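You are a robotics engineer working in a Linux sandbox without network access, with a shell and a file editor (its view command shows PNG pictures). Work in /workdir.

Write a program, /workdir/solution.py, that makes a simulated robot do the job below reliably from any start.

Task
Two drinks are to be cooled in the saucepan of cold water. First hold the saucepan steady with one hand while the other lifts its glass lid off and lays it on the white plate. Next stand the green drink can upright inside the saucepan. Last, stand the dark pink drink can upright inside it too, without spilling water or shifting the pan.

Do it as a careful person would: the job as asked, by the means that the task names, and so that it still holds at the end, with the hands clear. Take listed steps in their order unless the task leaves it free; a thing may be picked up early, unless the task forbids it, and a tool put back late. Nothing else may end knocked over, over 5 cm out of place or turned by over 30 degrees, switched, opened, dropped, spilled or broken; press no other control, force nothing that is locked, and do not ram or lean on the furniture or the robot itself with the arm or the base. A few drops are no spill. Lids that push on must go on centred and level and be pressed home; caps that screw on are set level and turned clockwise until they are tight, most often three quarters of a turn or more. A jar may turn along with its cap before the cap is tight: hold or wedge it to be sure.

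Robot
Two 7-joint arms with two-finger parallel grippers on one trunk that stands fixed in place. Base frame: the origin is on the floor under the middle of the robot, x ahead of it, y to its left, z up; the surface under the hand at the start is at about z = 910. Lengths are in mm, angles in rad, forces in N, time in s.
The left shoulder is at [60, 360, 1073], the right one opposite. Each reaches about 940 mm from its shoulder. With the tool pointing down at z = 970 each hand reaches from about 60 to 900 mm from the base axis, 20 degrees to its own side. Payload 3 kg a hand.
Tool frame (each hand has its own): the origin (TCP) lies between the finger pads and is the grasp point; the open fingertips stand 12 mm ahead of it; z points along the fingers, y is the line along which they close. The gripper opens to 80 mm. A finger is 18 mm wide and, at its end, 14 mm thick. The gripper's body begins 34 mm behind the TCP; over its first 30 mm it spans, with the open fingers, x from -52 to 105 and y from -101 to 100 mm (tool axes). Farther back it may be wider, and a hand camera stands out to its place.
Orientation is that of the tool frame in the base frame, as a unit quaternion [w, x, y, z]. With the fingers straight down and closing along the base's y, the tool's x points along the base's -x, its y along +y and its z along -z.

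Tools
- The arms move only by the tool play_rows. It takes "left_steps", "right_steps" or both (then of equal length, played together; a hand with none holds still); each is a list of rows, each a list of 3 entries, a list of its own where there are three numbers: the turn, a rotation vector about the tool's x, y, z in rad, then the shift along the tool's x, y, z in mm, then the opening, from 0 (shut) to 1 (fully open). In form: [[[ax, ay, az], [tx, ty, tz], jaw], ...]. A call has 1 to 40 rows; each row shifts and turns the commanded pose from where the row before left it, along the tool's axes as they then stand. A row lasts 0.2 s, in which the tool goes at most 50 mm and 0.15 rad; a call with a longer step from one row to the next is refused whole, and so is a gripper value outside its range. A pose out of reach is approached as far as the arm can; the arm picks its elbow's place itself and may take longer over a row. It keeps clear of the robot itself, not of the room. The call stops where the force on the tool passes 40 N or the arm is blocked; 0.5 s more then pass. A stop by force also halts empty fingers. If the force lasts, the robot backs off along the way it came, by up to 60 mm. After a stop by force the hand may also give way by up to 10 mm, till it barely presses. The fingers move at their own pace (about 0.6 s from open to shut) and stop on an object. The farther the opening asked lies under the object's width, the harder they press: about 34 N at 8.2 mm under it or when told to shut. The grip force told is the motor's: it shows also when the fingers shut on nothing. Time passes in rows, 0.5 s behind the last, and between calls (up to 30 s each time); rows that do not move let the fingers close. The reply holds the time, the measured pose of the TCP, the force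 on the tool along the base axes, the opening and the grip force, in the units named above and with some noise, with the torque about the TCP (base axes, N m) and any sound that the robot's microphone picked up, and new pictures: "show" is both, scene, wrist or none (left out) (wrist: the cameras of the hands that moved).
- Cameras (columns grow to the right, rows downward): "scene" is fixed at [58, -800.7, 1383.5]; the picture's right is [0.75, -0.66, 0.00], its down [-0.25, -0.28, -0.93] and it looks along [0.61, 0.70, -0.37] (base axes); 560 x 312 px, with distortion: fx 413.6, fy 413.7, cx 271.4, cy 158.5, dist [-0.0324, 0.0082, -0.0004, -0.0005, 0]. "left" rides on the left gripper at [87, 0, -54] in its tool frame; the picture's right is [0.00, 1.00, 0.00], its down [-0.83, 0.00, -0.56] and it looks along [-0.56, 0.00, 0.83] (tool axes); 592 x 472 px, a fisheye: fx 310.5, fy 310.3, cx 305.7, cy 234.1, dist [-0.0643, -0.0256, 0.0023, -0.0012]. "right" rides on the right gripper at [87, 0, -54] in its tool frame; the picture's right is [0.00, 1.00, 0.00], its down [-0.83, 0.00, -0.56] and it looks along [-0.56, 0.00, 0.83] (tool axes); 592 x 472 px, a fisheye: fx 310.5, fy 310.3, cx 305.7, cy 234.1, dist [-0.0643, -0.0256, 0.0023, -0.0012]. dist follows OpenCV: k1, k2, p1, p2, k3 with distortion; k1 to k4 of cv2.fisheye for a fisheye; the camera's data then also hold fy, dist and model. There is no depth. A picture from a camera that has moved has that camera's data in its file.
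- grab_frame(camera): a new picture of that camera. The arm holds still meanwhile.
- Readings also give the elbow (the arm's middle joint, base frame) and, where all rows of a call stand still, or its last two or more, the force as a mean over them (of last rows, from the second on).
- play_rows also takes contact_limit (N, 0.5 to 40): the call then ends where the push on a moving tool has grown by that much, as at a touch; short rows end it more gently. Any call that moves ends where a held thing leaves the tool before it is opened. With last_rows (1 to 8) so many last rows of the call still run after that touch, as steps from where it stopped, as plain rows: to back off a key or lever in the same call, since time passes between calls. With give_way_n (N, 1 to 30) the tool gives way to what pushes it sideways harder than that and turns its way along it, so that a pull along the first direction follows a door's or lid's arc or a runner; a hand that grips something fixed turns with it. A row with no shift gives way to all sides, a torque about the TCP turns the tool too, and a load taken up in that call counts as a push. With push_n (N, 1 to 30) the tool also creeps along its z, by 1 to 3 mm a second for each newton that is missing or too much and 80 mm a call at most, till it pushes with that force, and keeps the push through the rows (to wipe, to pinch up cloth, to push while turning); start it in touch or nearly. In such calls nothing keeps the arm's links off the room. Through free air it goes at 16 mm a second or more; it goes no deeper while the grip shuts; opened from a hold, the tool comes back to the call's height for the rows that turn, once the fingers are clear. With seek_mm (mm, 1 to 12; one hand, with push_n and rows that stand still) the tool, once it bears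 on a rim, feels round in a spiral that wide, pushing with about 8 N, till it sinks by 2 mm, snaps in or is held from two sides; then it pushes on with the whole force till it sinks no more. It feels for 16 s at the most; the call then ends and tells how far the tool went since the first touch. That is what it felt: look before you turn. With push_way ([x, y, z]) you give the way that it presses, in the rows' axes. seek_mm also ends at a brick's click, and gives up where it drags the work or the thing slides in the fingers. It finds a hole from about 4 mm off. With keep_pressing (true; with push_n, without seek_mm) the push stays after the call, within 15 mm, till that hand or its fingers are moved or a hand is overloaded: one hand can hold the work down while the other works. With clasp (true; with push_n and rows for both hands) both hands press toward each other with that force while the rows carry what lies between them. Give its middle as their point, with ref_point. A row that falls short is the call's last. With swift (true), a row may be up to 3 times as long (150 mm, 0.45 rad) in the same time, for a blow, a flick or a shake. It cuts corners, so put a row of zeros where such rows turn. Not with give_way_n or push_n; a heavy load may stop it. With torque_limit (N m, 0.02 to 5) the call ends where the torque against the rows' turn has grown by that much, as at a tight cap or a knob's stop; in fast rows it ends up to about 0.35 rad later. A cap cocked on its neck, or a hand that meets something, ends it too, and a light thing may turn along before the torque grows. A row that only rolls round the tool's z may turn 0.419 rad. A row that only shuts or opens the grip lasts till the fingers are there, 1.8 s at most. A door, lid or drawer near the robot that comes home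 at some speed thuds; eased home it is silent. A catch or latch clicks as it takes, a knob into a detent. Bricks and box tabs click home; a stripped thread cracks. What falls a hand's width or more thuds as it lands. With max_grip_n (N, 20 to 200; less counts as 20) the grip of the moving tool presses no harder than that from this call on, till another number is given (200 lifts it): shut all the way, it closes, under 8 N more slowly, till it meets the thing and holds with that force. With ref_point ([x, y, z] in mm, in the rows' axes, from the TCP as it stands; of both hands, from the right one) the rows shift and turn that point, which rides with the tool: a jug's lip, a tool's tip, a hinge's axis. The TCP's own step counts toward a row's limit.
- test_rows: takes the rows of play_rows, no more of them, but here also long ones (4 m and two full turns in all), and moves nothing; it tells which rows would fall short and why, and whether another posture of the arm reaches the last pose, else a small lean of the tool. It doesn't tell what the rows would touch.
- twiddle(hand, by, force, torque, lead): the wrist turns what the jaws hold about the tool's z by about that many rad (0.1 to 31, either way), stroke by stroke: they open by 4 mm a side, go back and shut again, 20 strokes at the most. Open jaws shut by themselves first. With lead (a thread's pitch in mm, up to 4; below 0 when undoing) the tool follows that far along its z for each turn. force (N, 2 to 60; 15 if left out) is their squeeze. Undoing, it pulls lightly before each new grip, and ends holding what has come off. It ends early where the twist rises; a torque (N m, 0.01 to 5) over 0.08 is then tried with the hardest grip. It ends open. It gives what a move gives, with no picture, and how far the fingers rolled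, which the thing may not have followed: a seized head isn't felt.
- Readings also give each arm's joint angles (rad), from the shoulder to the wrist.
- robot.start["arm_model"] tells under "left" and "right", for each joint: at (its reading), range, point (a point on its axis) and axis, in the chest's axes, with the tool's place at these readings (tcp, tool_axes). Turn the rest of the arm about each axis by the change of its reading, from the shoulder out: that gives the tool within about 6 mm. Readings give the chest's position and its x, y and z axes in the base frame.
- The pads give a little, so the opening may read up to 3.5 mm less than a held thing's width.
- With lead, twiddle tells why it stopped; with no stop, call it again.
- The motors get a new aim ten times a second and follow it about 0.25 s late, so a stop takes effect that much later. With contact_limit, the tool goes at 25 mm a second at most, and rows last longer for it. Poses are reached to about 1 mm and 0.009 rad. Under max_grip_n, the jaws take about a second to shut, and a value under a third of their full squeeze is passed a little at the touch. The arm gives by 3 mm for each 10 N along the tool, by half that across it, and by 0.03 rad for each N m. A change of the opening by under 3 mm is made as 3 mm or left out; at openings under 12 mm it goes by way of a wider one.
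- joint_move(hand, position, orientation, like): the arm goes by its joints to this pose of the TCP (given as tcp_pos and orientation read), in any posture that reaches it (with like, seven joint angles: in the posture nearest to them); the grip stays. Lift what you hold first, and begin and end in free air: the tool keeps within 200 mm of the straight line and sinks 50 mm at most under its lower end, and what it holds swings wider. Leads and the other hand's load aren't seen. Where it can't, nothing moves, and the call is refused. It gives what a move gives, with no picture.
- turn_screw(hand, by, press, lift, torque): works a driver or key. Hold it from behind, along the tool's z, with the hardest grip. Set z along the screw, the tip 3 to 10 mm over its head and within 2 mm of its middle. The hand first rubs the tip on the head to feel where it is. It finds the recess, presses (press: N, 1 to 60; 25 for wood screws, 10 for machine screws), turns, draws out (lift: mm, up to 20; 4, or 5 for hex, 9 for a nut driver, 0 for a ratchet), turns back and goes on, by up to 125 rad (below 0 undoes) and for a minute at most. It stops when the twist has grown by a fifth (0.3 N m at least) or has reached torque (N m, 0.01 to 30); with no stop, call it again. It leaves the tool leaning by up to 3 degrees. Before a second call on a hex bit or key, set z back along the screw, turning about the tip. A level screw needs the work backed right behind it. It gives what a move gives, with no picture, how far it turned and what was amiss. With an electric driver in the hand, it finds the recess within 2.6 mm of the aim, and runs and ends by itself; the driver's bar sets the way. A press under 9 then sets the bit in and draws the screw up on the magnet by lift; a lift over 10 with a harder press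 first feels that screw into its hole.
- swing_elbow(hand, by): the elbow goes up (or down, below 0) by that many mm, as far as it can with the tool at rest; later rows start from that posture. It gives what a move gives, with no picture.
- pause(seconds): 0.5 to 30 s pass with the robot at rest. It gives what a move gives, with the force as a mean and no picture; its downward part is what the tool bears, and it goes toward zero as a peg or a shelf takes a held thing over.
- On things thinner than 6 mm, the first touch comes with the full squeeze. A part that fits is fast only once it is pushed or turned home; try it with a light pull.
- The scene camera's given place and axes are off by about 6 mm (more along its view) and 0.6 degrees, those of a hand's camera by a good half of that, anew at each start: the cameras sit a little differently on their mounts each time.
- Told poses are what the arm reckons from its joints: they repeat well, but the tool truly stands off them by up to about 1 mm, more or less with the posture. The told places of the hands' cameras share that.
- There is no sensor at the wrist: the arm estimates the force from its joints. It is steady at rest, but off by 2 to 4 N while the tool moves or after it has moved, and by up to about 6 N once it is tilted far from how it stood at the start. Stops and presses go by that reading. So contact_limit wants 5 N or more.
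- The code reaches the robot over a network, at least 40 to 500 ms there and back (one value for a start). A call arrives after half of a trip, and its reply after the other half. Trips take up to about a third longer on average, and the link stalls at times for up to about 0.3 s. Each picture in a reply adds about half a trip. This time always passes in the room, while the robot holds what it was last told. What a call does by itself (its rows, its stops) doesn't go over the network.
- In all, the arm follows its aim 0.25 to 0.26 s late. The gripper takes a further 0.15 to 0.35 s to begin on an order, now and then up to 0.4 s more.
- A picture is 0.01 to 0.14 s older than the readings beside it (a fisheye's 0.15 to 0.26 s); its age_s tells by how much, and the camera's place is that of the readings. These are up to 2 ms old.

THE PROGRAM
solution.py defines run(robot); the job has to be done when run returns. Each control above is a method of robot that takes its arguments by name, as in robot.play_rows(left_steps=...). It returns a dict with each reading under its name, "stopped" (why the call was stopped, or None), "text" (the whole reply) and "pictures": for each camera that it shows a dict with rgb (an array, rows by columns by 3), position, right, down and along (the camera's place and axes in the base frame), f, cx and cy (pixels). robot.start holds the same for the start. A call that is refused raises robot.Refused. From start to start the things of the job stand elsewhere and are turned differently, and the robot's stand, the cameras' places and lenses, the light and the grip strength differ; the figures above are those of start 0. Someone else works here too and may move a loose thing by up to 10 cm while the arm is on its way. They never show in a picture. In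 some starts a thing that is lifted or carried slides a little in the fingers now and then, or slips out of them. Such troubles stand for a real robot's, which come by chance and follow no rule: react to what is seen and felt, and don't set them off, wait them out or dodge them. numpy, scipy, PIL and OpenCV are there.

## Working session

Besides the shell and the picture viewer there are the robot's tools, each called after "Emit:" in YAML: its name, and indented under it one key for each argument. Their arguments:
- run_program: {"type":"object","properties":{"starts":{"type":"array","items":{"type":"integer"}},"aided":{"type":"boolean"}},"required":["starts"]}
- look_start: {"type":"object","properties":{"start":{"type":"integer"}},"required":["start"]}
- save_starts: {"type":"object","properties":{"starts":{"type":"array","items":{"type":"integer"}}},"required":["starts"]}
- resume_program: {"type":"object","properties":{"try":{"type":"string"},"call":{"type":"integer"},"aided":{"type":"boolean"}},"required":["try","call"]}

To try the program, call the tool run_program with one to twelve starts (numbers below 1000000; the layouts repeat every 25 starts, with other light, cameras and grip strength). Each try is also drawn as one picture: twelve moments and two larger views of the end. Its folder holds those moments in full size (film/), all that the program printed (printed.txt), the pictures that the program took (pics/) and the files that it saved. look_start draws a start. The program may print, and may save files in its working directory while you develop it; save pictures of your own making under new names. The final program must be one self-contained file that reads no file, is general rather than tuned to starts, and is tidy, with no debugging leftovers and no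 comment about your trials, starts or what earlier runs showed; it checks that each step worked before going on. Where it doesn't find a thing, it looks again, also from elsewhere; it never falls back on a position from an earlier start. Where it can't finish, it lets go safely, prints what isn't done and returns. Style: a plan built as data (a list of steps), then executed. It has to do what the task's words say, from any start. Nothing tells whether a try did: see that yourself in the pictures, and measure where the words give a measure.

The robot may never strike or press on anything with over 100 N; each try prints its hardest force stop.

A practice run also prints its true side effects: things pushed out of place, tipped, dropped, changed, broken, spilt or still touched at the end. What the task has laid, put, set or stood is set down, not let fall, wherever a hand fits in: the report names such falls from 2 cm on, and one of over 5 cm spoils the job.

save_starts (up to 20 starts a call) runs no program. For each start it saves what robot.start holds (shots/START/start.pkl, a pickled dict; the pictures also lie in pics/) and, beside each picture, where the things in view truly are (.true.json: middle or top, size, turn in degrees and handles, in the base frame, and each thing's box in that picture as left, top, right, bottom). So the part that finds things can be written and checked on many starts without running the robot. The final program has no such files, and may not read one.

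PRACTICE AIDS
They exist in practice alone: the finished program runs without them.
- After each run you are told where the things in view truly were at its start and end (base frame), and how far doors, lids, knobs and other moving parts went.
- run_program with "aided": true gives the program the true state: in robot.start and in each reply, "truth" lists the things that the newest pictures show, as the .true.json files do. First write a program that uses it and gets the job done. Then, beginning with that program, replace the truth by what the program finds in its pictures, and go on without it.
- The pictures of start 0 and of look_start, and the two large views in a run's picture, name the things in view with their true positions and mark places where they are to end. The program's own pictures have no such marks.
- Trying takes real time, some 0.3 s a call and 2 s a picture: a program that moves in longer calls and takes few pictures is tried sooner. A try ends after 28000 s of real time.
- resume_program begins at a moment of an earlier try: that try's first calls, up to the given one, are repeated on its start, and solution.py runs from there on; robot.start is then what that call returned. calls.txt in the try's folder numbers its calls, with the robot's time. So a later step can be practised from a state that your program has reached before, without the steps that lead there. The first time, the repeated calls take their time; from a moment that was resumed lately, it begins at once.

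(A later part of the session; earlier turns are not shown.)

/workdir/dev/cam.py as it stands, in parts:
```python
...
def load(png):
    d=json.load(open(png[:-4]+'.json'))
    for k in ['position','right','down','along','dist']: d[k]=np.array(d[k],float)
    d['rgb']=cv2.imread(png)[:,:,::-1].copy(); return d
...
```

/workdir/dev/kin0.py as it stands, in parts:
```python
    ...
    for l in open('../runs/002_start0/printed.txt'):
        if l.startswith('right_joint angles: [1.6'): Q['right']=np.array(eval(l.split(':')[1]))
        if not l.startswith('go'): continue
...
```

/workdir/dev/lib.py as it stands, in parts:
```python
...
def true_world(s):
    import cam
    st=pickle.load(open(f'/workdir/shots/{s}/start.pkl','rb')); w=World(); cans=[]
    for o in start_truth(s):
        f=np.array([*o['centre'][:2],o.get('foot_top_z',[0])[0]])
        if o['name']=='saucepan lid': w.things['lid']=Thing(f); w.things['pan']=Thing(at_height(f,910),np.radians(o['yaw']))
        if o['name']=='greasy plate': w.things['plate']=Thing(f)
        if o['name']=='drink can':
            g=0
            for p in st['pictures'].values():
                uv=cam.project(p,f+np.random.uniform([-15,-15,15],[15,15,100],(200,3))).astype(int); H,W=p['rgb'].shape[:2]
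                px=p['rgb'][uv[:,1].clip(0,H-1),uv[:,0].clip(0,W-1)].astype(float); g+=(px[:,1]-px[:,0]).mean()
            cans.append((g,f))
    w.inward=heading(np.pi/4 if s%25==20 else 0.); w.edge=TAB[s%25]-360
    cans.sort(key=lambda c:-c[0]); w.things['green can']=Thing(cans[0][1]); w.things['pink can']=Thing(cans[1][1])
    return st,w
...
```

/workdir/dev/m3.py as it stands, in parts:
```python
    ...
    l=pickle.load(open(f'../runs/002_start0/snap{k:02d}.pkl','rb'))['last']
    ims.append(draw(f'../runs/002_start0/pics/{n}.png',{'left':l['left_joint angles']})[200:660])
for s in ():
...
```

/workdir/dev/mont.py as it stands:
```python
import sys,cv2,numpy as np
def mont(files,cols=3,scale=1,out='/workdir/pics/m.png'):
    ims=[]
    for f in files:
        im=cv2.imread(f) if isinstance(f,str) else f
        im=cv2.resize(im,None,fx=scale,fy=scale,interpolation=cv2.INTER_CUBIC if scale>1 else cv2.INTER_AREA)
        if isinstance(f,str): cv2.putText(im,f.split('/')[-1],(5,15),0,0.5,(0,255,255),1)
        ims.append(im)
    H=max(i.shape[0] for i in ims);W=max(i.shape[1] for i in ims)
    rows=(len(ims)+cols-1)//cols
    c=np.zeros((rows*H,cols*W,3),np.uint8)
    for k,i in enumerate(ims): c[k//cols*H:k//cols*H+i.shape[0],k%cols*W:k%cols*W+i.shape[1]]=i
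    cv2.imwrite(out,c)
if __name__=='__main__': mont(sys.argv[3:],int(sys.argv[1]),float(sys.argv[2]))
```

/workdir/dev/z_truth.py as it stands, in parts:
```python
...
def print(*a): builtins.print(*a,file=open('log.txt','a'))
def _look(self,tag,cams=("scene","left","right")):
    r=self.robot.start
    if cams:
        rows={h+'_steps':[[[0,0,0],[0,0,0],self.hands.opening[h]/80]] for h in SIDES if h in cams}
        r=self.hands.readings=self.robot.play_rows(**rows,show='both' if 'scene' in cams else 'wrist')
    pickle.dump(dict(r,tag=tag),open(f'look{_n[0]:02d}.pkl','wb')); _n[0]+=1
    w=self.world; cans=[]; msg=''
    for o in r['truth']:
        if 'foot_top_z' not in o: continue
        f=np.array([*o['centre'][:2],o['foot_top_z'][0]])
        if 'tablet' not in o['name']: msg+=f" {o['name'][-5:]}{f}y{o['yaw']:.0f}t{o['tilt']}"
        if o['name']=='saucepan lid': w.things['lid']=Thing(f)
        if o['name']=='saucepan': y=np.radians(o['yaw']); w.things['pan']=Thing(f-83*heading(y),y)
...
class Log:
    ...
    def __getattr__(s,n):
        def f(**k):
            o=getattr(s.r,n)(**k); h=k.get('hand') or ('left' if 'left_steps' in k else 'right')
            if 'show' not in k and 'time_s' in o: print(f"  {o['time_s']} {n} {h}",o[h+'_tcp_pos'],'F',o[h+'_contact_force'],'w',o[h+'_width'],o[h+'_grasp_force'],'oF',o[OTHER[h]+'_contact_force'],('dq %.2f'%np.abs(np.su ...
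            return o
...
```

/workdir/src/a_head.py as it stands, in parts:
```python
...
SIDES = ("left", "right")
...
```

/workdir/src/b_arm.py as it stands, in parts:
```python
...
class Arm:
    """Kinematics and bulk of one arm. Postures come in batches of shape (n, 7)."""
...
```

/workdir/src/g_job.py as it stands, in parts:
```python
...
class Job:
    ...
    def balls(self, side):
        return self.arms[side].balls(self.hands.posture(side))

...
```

```bash
cd /workdir/runs; for s in 2 3 7 12; do echo == $s; grep -B4 -A2 "left the tool" 005_start$s/log.txt | sed 's/cepan.*plate[^k]*//; s/oF.*stopped/stopped/; s/play_rows//' | cut -c1-170; done; for s in 6 14 16; do echo == $s; grep -v LOOK 005_start$s/log.txt | tail -7 | cut -c1-170; done; grep -ho "dq [0-9.]*" 005*/log.txt | sort | awk '{print $2}' | tr '\n' ' '; echo; grep -h "LOOK" 005*/log.txt | grep -E "t[1-9]" | sed 's/cepan[^n]*//' | cut -c1-200 | head
```

```text
== 2
LOOK 25 at pink can ['right']  k can[ 375. -126.  915.]y50t0 k can[718. -55. 910.]y175t0
  130.2  right [718.0, -54.6, 1027.2] F [0.5, 3.2, -0.8] w 57.7 25.0 oF [-2.1, -0.2, -1.0]   
  132.1  right [717.9, -54.6, 1050.0] F [1.7, 2.3, 0.7] w 51.0 24.3 oF [-2.0, 0.1, -1.2]   
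LOOK 26 raised pink can ['scene', 'right', 'left']  k can[ 375. -126.  915.]y50t0 k can[718. -55. 910.]y175t0
  136.3  right [577.1, -89.0, 1188.9] F [-0.3, 1.8, 0.4] w 22.7 0.0 stopped in row 14 (right hand): the held thing left the tool {'heard': 'thud'}
LOOK 27 fail ['scene', 'right', 'left']  k can[ 375. -126.  915.]y50t0 k can[577. -91. 910.]y165t0
LOOK 28 fail ['scene', 'right', 'left']  k can[ 375. -126.  915.]y50t0 k can[577. -91. 910.]y165t0
== 3
LOOK 16 at green can ['left']  k can[696.  76. 910.]y93t0 k can[677. 193. 910.]y59t0
  95.1  left [695.5, 76.6, 1027.1] F [-1.4, -0.4, 1.0] w 57.8 26.5 oF [0.4, 0.4, -0.8]   
  96.5  left [696.0, 75.5, 1048.4] F [-0.8, -1.6, -2.9] w 57.8 26.7 oF [0.1, 0.7, -0.7]   
LOOK 17 raised green can ['scene', 'right', 'left']  k can[696.  75. 932.]y93t0 k can[677. 193. 910.]y59t0
  99.5  left [691.5, 77.7, 1130.5] F [-0.8, -0.3, 0.5] w 5.5 0.0 stopped in row 4 (left hand): the held thing left the tool 
LOOK 18 fail ['scene', 'right', 'left']  k can[695.  75. 910.]y94t0 k can[677. 193. 910.]y59t0
LOOK 19 fail ['scene', 'right', 'left']  k can[695.  75. 910.]y94t0 k can[677. 193. 910.]y59t0
== 7
LOOK 16 at green can ['left']  k can[775.  76. 910.]y-110t0 k can[ 961. -254.  910.]y98t0
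  86.0  left [774.1, 76.0, 1027.2] F [4.4, -0.3, -1.0] w 57.4 21.3 oF [-1.2, -0.8, -0.7]   
  88.1  left [774.2, 76.3, 1049.7] F [2.3, -1.0, 0.3] w 51.6 20.8 oF [-1.2, -0.9, -0.5]   
LOOK 17 raised green can ['scene', 'right', 'left']  k can[774.  75. 910.]y-109t0 k can[ 961. -254.  910.]y98t0
  90.7  left [759.4, 85.0, 1127.7] F [1.8, -1.4, -1.7] w 6.7 0.1 stopped in row 4 (left hand): the held thing left the tool 
LOOK 18 fail ['scene', 'right', 'left']  k can[756.  73. 910.]y-120t0 k can[ 961. -254.  910.]y98t0
LOOK 19 fail ['scene', 'right', 'left']  k can[756.  73. 910.]y-120t0 k can[ 961. -254.  910.]y98t0
== 12
LOOK 16 at green can ['left']  k can[875. 260. 910.]y-64t0 k can[892.  62. 910.]y98t0
  96.9  left [874.1, 260.6, 1026.9] F [-0.9, 0.8, -1.3] w 57.7 34.5 oF [-0.7, -0.7, -1.1]   
  98.2  left [873.7, 259.9, 1048.4] F [-2.1, -1.2, -7.1] w 57.7 33.7 oF [-0.6, -0.6, -1.1]   
LOOK 17 raised green can ['scene', 'right', 'left']  k can[874. 259. 932.]y-64t0 k can[892.  62. 910.]y98t0
  101.0  left [850.0, 265.8, 1131.2] F [-0.4, 0.3, -2.0] w 0.0 23.4 stopped in row 4 (left hand): the held thing left the tool 
LOOK 18 fail ['scene', 'right', 'left']  k can[870. 260. 910.]y-63t0 k can[892.  62. 910.]y98t0
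LOOK 19 fail ['scene', 'right', 'left']  k can[870. 260. 910.]y-63t0 k can[892.  62. 910.]y98t0
== 6
  2.2 joint_move left [620.3, 282.4, 1287.1] F [-0.6, 0.9, -0.2] w 80.0 0.1 oF [0.3, 0.1, -0.1] dq 0.08  
  3.5 joint_move right [549.7, -321.1, 1250.5] F [1.5, -2.4, 0.7] w 80.0 0.0 oF [-0.6, 1.1, 0.0] dq 0.03  
  21.4 joint_move left [508.8, -69.0, 1303.5] F [0.7, -0.2, 1.1] w 80.0 0.1 oF [0.7, -2.8, 0.0] dq 0.03  
== 14
  30.1 joint_move right [406.8, -88.4, 1165.7] F [-0.4, -1.2, -0.9] w 80.1 0.1 oF [-1.4, -0.2, -1.0] dq 0.01  
  33.2 play_rows right [434.9, -102.9, 1040.3] F [-2.2, 0.1, -0.8] w 80.1 0.0 oF [-2.9, -0.3, -0.4]   
  36.4 play_rows right [484.1, -124.7, 997.6] F [-2.4, -1.4, 0.0] w 80.1 0.0 oF [-1.5, -0.2, -0.5]   
  39.9 play_rows right [484.3, -124.8, 997.6] F [-2.9, -1.5, 0.3] w 22.4 22.1 oF [-1.5, -0.1, -0.5]   
  42.5 joint_move left [521.1, -294.3, 1164.7] F [-1.4, 0.1, -1.3] w 80.1 0.0 oF [-2.6, -1.5, 0.2] dq 0.03  
  46.2 play_rows left [533.5, -309.8, 1107.0] F [-0.4, -0.4, 0.1] w 80.1 0.0 oF [-3.6, -1.4, 0.0]   
  50.1 play_rows left [553.6, -330.9, 1056.4] F [-2.4, 0.8, -1.2] w 80.1 0.1 oF [-3.6, -1.7, -0.2]   {'left hand out of reach, approached as far as the arm can': 'row 7 (
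== 16
  101.0 play_rows left [557.7, -112.5, 1146.2] F [-0.3, 0.3, -3.1] w 57.2 21.4 oF [0.0, 0.0, -0.4]   
  104.7 play_rows left [443.2, -155.4, 1145.6] F [-0.6, 0.1, -2.8] w 57.2 21.2 oF [-0.3, -0.3, -0.5]   
  110.8 play_rows left [442.6, -156.4, 1046.6] F [0.2, -0.2, -1.4] w 57.2 20.5 oF [-0.9, 0.4, -0.9]   
  113.9 play_rows left [443.1, -156.3, 1041.9] F [0.6, 0.7, -1.4] w 57.2 21.0 oF [0.0, 0.1, -0.8]  stopped in row 9 (left hand): the force on the tool changed by as much 
  115.5 play_rows left [443.1, -156.2, 1042.0] F [0.9, 0.8, 1.4] w 75.2 0.0 oF [0.0, 0.2, -0.8]   
  117.9 play_rows left [453.0, -141.2, 1079.2] F [-0.5, 0.3, 0.9] w 75.2 0.2 oF [0.0, 0.8, -0.6]   
  119.3 play_rows left [477.8, -108.0, 1164.8] F [-0.1, 0.4, 1.4] w 80.0 0.2 oF [0.0, 1.2, -0.7]   
0.00 0.00 0.00 0.00 0.00 0.00 0.00 0.00 0.00 0.00 0.00 0.00 0.00 0.01 0.01 0.01 0.01 0.01 0.01 0.01 0.01 0.01 0.01 0.01 0.01 0.01 0.01 0.01 0.01 0.01 0.01 0.01 0.01 0.01 0.01 0.01 0.01 0.01 0.01 0.01 0.01 0.01 0.01 0.01 0.01 0.01 0.01 0.02 0.02 0.02 0.02 0.02 0.02 0.02 0.02 0.02 0.02 0.02 0.02 0.02 0.02 0.02 0.02 0.02 0.02 0.02 0.02 0.02 0.02 0.02 0.02 0.02 0.02 0.03 0.03 0.03 0.03 0.03 0.03 0.03 0.03 0.03 0.03 0.03 0.03 0.03 0.03 0.03 0.03 0.03 0.04 0.04 0.04 0.04 0.04 0.04 0.04 0.04 0.04 0.04 0.04 0.04 0.05 0.05 0.05 0.05 0.06 0.06 0.07 0.07 0.07 0.07 0.07 0.07 0.08 0.08 0.08 0.08 0.08 0.08 0.09 0.09 0.13 0.13 0.13 0.16 0.17 0.17 0.18 0.19 0.44 
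LOOK 9 via lid ['scene', 'right', 'left']  n lid[ 505.  106. 1025.]y-70t1 plate[564. 270. 910.]y-8t0 k can[786. 210. 910.]y-131t0 k can[855.  75. 910.]y2t0
LOOK 17 raised green can ['scene', 'right', 'left']  n lid[564. 269. 922.]y-47t0 plate[564. 270. 910.]y-8t0 k can[785. 209. 932.]y-131t1 k can[855.  75. 910.]y2t0
LOOK 18 via green can ['scene', 'right', 'left']  n lid[564. 269. 922.]y-47t0 plate[564. 270. 910.]y-8t0 k can[ 609.   57. 1030.]y-142t1 k can[855.  75. 910.]y2t0
LOOK 19 above green can ['scene', 'right', 'left']  n lid[564. 269. 922.]y-47t0 plate[564. 270. 910.]y-8t0 k can[ 447.  -95. 1029.]y-153t1 k can[855.  75. 910.]y2t0
LOOK 9 via lid ['scene', 'right', 'left']  n lid[ 571.  257. 1028.]y-5t1 plate[584. 344. 910.]y-103t0 k can[875. 260. 910.]y-64t0 k can[892.  62. 910.]y98t0
LOOK 19 above green can ['scene', 'right', 'left']  n lid[327. 238. 922.]y124t0 plate[327. 238. 910.]y-77t0 k can[ 443. -157. 1018.]y153t1 k can[617.  85. 910.]y-8t0
LOOK 20 low green can ['left']  n lid[327. 238. 922.]y124t0 plate[327. 238. 910.]y-77t0 k can[ 441. -158.  919.]y153t1 k can[617.  85. 910.]y-8t0
LOOK 10 above lid ['scene', 'right', 'left']  n lid[ 556.  153. 1028.]y-53t1 plate[557. 152. 910.]y-171t0 k can[826.  98. 910.]y108t0 k can[718. -55. 910.]y175t0
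LOOK 11 low lid ['left']  n lid[557. 151. 936.]y-53t1 plate[557. 152. 910.]y-171t0 k can[826.  98. 910.]y108t0 k can[718. -55. 910.]y175t0
LOOK 17 raised green can ['scene', 'right', 'left']  n lid[350. 667. 921.]y72t0 plate[348. 666. 910.]y104t0 k can[638. 512. 931.]y-48t1 k can[878. 499. 910.]y-163t0
```

```bash
cd /workdir/dev; grep -ho "out of reach.*" ../runs/005*/log.txt; cat > t2.py <<'E'
from lib import *
for s in (14,6,16):
    fs=sorted(glob.glob(f'../runs/005_start{s}/look*.pkl')); st=pickle.load(open(fs[0],'rb')); r=pickle.load(open(fs[-1],'rb'))
    B={h:Arm(h,st).balls(np.array(r[h+'_joint angles'])) for h in SIDES}
    D=np.linalg.norm(B['left'][:,None]-B['right'],axis=2)-Arm.RADII[:,None]-Arm.RADII
    i,j=np.unravel_index(D.argmin(),D.shape); print(s,D.min(),Arm.BALLS[i],Arm.BALLS[j],r['left_joint angles'],r['right_joint angles'],r['left_tcp_pos'],r['right_tcp_pos'])
from mont import mont
ims=[]
for s,k,c in [(1,2,'right'),(24,3,'right'),(5,6,'left'),(1,9,'left'),(1,10,'left'),(5,10,'left'),(1,13,'left'),(1,15,'left'),(4,15,'right'),(1,19,'left'),(4,19,'right'),(4,19,'left')]:
    r=pickle.load(open(f'../runs/005_start{s}/look{k:02d}.pkl','rb')); im=r['pictures'][c]['rgb'][:,:,::-1].copy(); cv2.putText(im,f"{s} {r['tag']} {c}",(5,460),0,.7,(0,255,255),2); ims.append(im)
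mont(ims,3,0.9)
E
python3 t2.py
```

```text
out of reach, approached as far as the arm can': 'row 7 (row 7: the arm would meet the other arm; short by 7.0 mm and 0.0 rad)'}
14 3.2980499267578125 [   4.    0.   40. -180.   48.] [ 5. 88. 35.  0. 50.] [1.229, 0.82, -0.431, 1.121, 0.356, 0.744, -0.052] [0.628, -0.143, 0.052, 2.557, -1.342, 0.792, 0.059] [553.5, -330.9, 1056.7] [484.0, -124.7, 997.7]
6 85.93771362304688 [   7.    0.  -62. -123.   30.] [ 4.  0. 80.  0. 52.] [0.728, 0.257, 0.033, 1.136, 0.014, 1.707, -0.471] [0.091, -0.209, -0.009, 1.843, -0.002, 1.508, 0.058] [509.2, -67.3, 1304.0] [550.0, -320.9, 1250.6]
16 146.9993438720703 [  7. -35.   0. -58.  24.] [ 7.  0. 48.  3. 10.] [-0.389, 0.365, 1.176, 1.763, 0.517, 1.166, -1.637] [0.539, -0.36, -0.04, 1.653, -0.012, 1.848, -0.14] [477.5, -108.3, 1164.4] [414.8, -173.6, 1375.2]
```

View /workdir/pics/m.png

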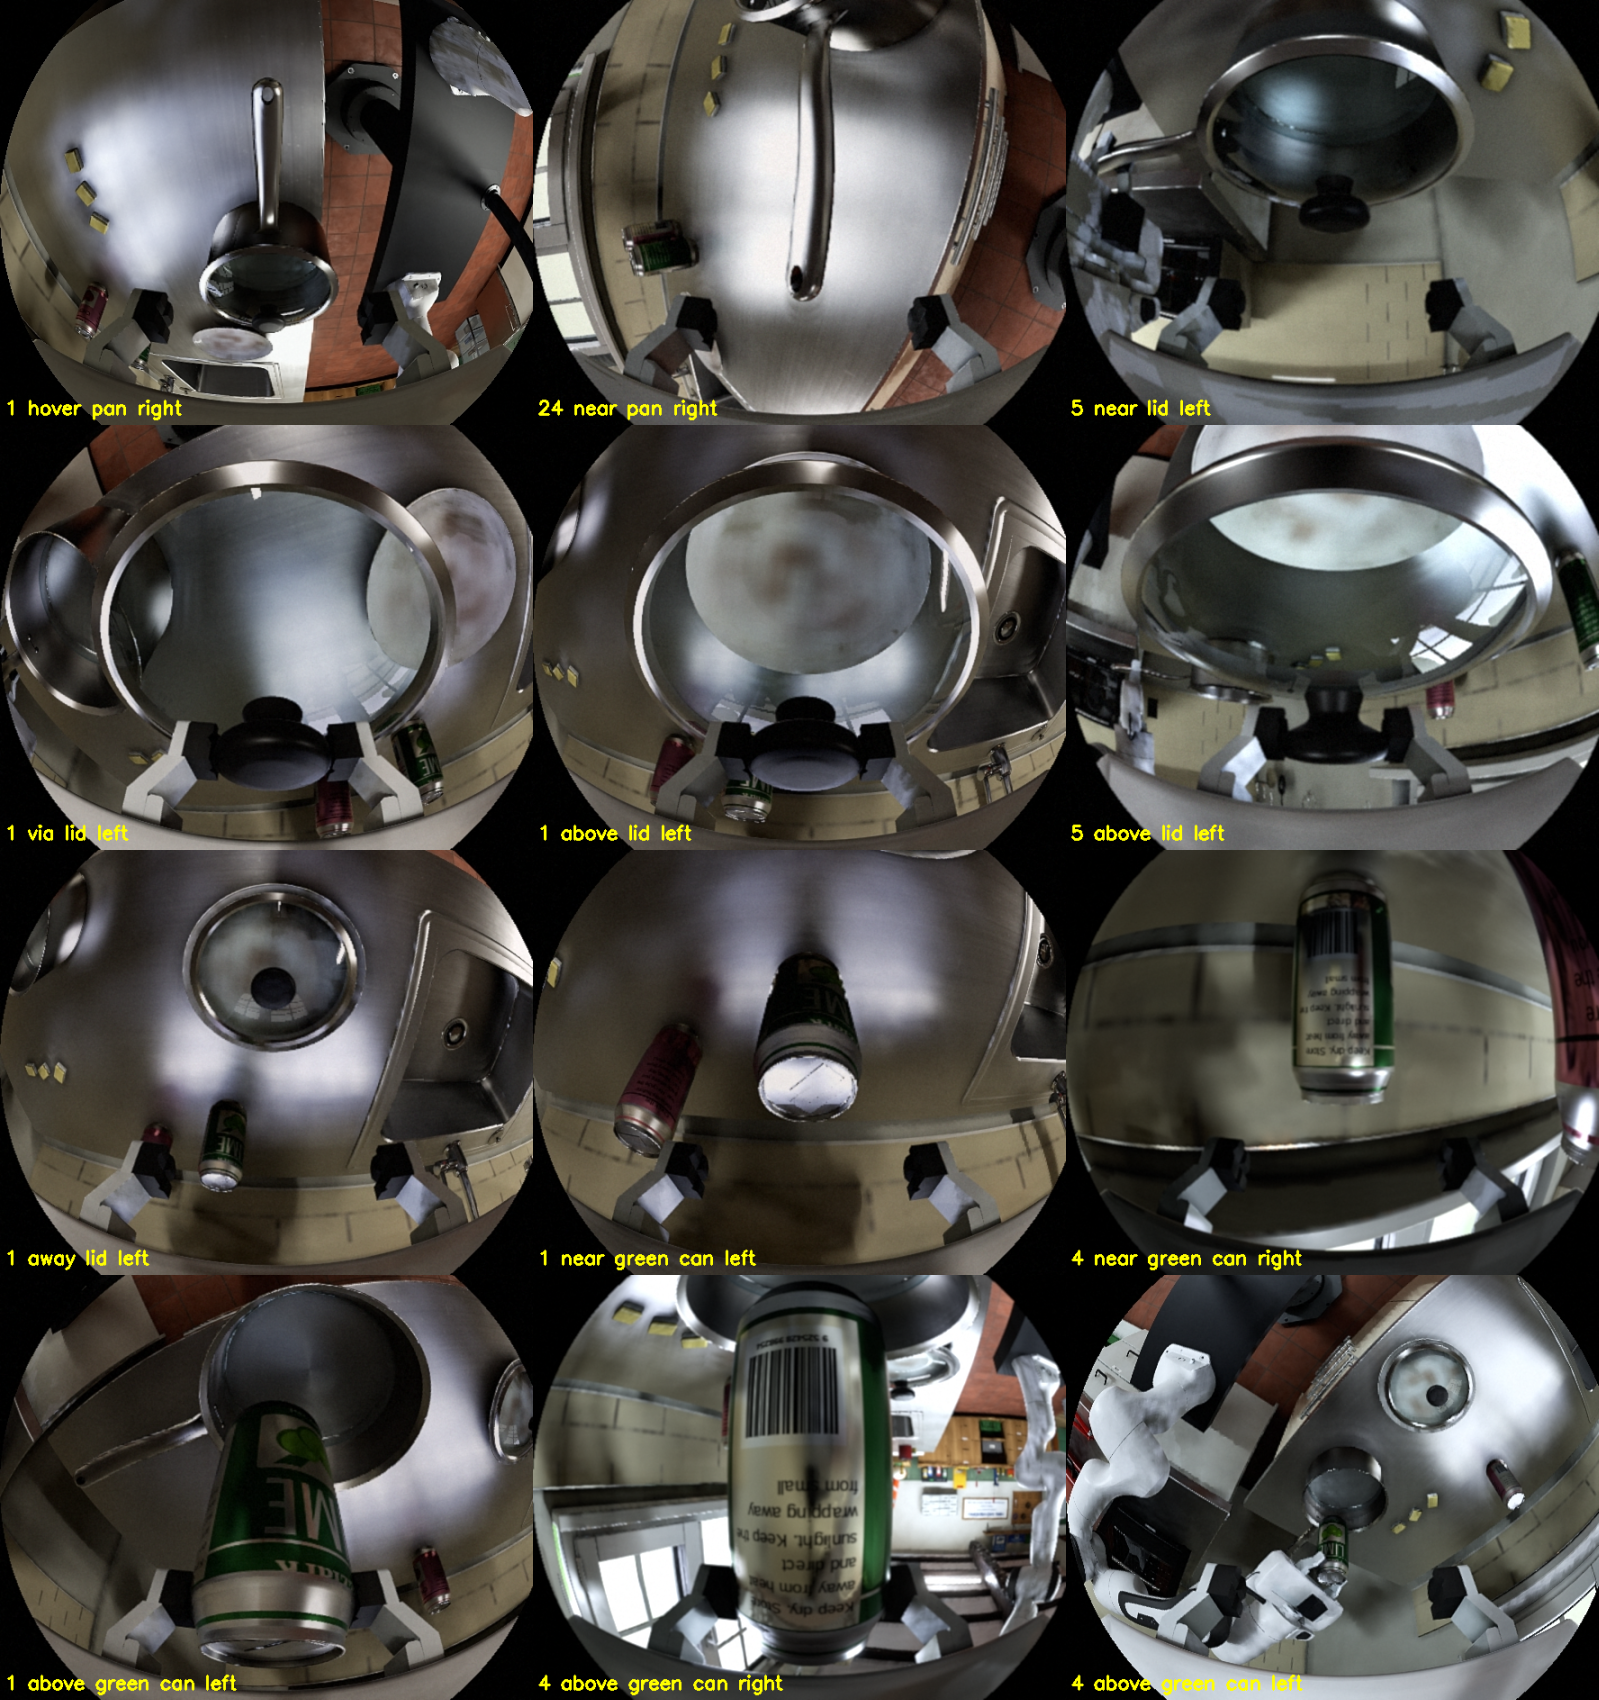

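```bash
cd /workdir && ls . src dev runs && cat src/a_head.py src/b_arm.py
```

```text
.:
dev
pics
runs
shots
solution.py
src
start0
summ.py

dev:
base0.py
bt.py
cam.py
ed.py
fing.pkl
kin0.py
lib.py
m1.py
m2.py
m3.py
m4.py
mont.py
t2.py
tplan.py
z_truth.py

runs:
002_start0
004_start0
005_start1
005_start12
005_start14
005_start16
005_start2
005_start20
005_start24
005_start3
005_start4
005_start5
005_start6
005_start7

src:
a_head.py
b_arm.py
c_world.py
d_plan.py
f_hands.py
g_job.py
"""Cool two drink cans in a saucepan of water.

One hand holds the pan by its handle while the other lays the lid on the plate;
then the green and the pink can are stood in the pan. Things are found by
fitting their outlines to the camera pictures, and moves are chosen among
sampled grasps with a model of both arms. Units: mm, rad, N, s; base frame.
"""
from dataclasses import dataclass

import cv2
import numpy as np
from scipy.spatial.transform import Rotation

SIDES = ("left", "right")
OTHER = {"left": "right", "right": "left"}
CANS = ("green can", "pink can")
UP = np.array([0.0, 0.0, 1.0])

# The counter; depths count from its front edge.
COUNTER_Z = 910.0
WALL_DEPTH = 622.0
SILL_DEPTH, SILL_Z = 555.0, 1142.0
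FREE_Z = 1065.0  # nothing that stands on the counter reaches this high

# The things; heights count from a thing's foot.
PAN_RADIUS, PAN_HEIGHT, PAN_FLOOR = 89.0, 91.0, 5.0
HANDLE_END, HANDLE_HEIGHT, HANDLE_WIDTH = 255.0, 84.0, 21.0
LID_RADIUS, LID_SEAT, LID_ON_PLATE = 90.0, 86.0, 12.0
KNOB_RADIUS, KNOB_TOP = 20.0, 58.0
PLATE_RADIUS, PLATE_HEIGHT = 99.0, 20.0
CAN_RADIUS, CAN_HEIGHT = 29.0, 134.0
SLOT_OFFSET = 37.0  # from the pan's axis to the axis of a can in it

JAW_SPAN = 80.0
LID_GRIP, CAN_GRIP = 50.0, 117.0  # height of the TCP over the foot of what it holds


class Trouble(Exception):
    """A step did not go as planned."""


# ---------------------------------------------------------------- geometry

def heading(angle):
    """Level unit vectors at the given angles from the base's x."""
    angle = np.asarray(angle, float)
    return np.stack([np.cos(angle), np.sin(angle), np.zeros_like(angle)], -1)


def bearing(vector):
    return np.arctan2(vector[..., 1], vector[..., 0])


def level_distance(a, b):
    return np.hypot(a[..., 0] - b[..., 0], a[..., 1] - b[..., 1])


def at_height(point, z):
    return point + (np.asarray(z) - point[..., 2])[..., None] * UP


def turned(axis, angle):
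    """Rotation matrices about an axis."""
    return Rotation.from_rotvec(np.asarray(angle, float)[..., None] * axis).as_matrix()


def turn_between(start, end):
    """Rotation vectors, in base axes, that take one set of axes to another."""
    m = end @ np.swapaxes(start, -1, -2)
    skew = np.stack([m[..., 2, 1] - m[..., 1, 2], m[..., 0, 2] - m[..., 2, 0],
                     m[..., 1, 0] - m[..., 0, 1]], -1) / 2
    sine = np.linalg.norm(skew, axis=-1) + 1e-12
    angle = np.arctan2(sine, (np.trace(m, axis1=-2, axis2=-1) - 1) / 2)
    return skew * (angle / sine)[..., None]


def tool_axes(azimuth, lean=0.0, roll=0.0):
    """Axes of a tool that points down, leant toward an azimuth and rolled about its z."""
    down = np.diag([-1.0, 1.0, -1.0])
    return turned(UP, azimuth) @ turned([0, -1, 0], lean) @ down @ turned(UP, roll)


def between(start, end, share):
    """The pose (position, axes) at a share of the straight way from one pose to another."""
    turn = Rotation.from_rotvec(share * turn_between(start[1], end[1])).as_matrix()
    return start[0] + share * (end[0] - start[0]), turn @ start[1]


# ---------------------------------------------------------------- the arms

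class Arm:
    """Kinematics and bulk of one arm. Postures come in batches of shape (n, 7)."""

    # Modified Denavit-Hartenberg rows: length, offset, twist in quarter turns.
    LINKS = ((0, 0, 0), (0, 0, -1), (0, 316, 1), (82.5, 0, 1), (-82.5, 384, -1), (0, 0, 1), (88, 0, 1))
    TOOL_LENGTH = 207.0
    WRIST_REACH = 717.0
    STRAIGHT_ELBOW = 0.47
    # Balls that enclose the arm: frame (7 is the tool), x, y, z, radius. The last four are fingers.
    BALLS = np.array(
        [(1, 0, -160, 0, 60), (2, 0, 0, -95, 60), (2, 45, 30, -40, 58), (2, 82, 55, 0, 58),
         (3, 0, 0, 55, 58), (3, -50, 45, 30, 58), (3, -82, 105, 0, 60), (4, 0, 0, -225, 58),
         (4, 0, 40, -180, 48), (4, 0, 78, -125, 34), (4, 0, 90, -65, 36), (4, 0, 80, 0, 52),
         (4, 0, 5, 0, 56), (5, 45, 5, 0, 52), (5, 88, 35, 0, 50), (5, 88, -15, 0, 48),
         (7, 0, 0, -137, 47), (7, 0, 62, -123, 30), (7, 0, -62, -123, 30),
         (7, 92, 0, -62, 20), (7, 60, 0, -78, 14), (7, -35, 0, -58, 24)]
        + [(7, 0, y, -58 + abs(y) / 20, 26) for y in range(-81, 82, 27)]
        + [(7, 0, y, -82, 32) for y in range(-78, 79, 39)]
        + [(7, 0, s * y, z, r) for s in (-1, 1) for y, z, r in ((48, 3, 10), (56, -20, 12))], float)
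    RADII = BALLS[:, 4]
    BODY = np.arange(len(BALLS)) < len(BALLS) - 4

    def __init__(self, side, start):
        model = start["arm_model"][side]
        self.shoulder = np.add(start["chest position"], model["point"][0])
        self.low, self.high = np.array(model["range"], float).T
        self.low[3] = self.STRAIGHT_ELBOW
        self.mirror = np.sign(model["axis"][0][2])
        self.signs = np.array([self.mirror, 1, self.mirror, -1, self.mirror, -1, self.mirror])

    def frames(self, postures):
        """Origins (n, 8, 3) and axes (n, 8, 3, 3) of the seven links and the tool."""
        angles = postures * self.signs + [0, 0, 0, 0, 0, np.pi, 0]
        cos, sin = np.cos(angles).T[..., None], np.sin(angles).T[..., None]
        x, y, z = (np.tile(axis, (len(angles), 1)) for axis in np.eye(3))
        origin, origins, axes = self.shoulder, [], []
        for (length, offset, twist), c, s in zip(self.LINKS, cos, sin):
            if twist:
                y, z = twist * z, -twist * y
            origin = origin + length * x + offset * z
            x, y = c * x + s * y, c * y - s * x
            origins.append(origin)
            axes.append(np.stack([x, y, z], -1))
        origins.append(origin + self.TOOL_LENGTH * z)
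        axes.append(np.stack([-x, -y, z], -1))
        return np.stack(origins, 1), np.stack(axes, 1)

    def pose(self, posture):
        origins, axes = self.frames(posture[None])
        return origins[0, 7], axes[0, 7]

    def balls(self, postures):
        """Centres of the enclosing balls, for postures of any leading shape."""
        origins, axes = self.frames(postures.reshape(-1, 7))
        frame = self.BALLS[:, 0].astype(int)
        centres = origins[:, frame] + np.einsum("nbij,bj->nbi", axes[:, frame], self.BALLS[:, 1:4])
        return centres.reshape(postures.shape[:-1] + (len(frame), 3)).astype(np.float32)

    def may_reach(self, pose):
        """A quick test of poses against the arm's length alone."""
        offset = pose[0] - self.TOOL_LENGTH * pose[1][..., 2] - self.shoulder
        axial = (offset * pose[1][..., 2]).sum(-1)
        radial = np.sqrt(np.maximum((offset ** 2).sum(-1) - axial ** 2, 0))
        return np.hypot(axial, radial - self.LINKS[6][0]) < self.WRIST_REACH

    def solve(self, postures, pose, rounds):
        """Go to poses by the least joint motion, as the robot does: (postures, reached)."""
        for done in range(rounds + 1):
            origins, axes = self.frames(postures)
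            error = np.hstack([(pose[0] - origins[:, 7]) / 1000, turn_between(axes[:, 7], pose[1])])
            if done == rounds:
                break
            spin = axes[:, :7, :, 2] * self.signs[:, None]
            columns = np.concatenate([np.cross(spin, origins[:, 7:] - origins[:, :7]) / 1000, spin], 2)
            gram = np.swapaxes(columns, 1, 2) @ columns + 2e-5 * np.eye(6)
            step = (columns @ np.linalg.solve(gram, error[..., None]))[..., 0]
            step /= np.maximum(1, np.abs(step).max(1, keepdims=True) / 0.4)
            postures = np.clip(postures + step, self.low + 0.08, self.high - 0.08)
        return postures, np.linalg.norm(error, axis=1) < 1e-3

    def follow(self, postures, poses, steps=4):
        """Postures (n, m, 7) along straight legs through poses, and whether all were reached."""
        track, fine = [postures], np.ones(len(postures), bool)
        for start, end in zip(poses, poses[1:]):
            for step in range(1, steps + 1):
                postures, reached = self.solve(postures, between(start, end, step / steps), 4)
                fine &= reached
                track.append(postures)
        return np.stack(track, 1), fine

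    def postures_at(self, pose, rng):
        """One posture, with a random place of the elbow, for each of many poses."""
        count = len(pose[0])
        direction = bearing(pose[0] - self.shoulder)
        seeds = np.tile([0.0, 0.4, 0.0, 1.6, 0.0, 1.1, 0.0], (count, 1))
        seeds[:, 2] = rng.normal(0, 0.6, count)
        seeds[:, 0] = self.mirror * direction - 0.8 * seeds[:, 2]
        roll = self.mirror * (direction + np.pi / 2 - bearing(pose[1][:, :, 1]))
        middle = (self.low[6] + self.high[6]) / 2
        seeds[:, 6] = (roll - middle + np.pi) % (2 * np.pi) - np.pi + middle
        return self.solve(seeds, pose, 20)

    def strain(self, track):
        """A cost for tracks that come near joint limits or wind the joints a long way."""
        room = np.minimum(track - self.low, self.high - track).min((1, 2))
        travel = np.abs(np.diff(track, axis=1)).max(2).sum(1)
        return 6 * np.maximum(0, 0.35 - room) + 0.15 * travel


def ball_gap(centres, radii, others, other_radii):
    """The least gap from each set of balls (..., b, 3) to one other set (c, 3)."""
    squares = (centres ** 2).sum(-1)[..., None] + (others ** 2).sum(-1) - 2 * centres @ others.T
    return (np.sqrt(np.maximum(squares, 0)) - np.float32(radii[:, None] + other_radii)).min((-1, -2))
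```

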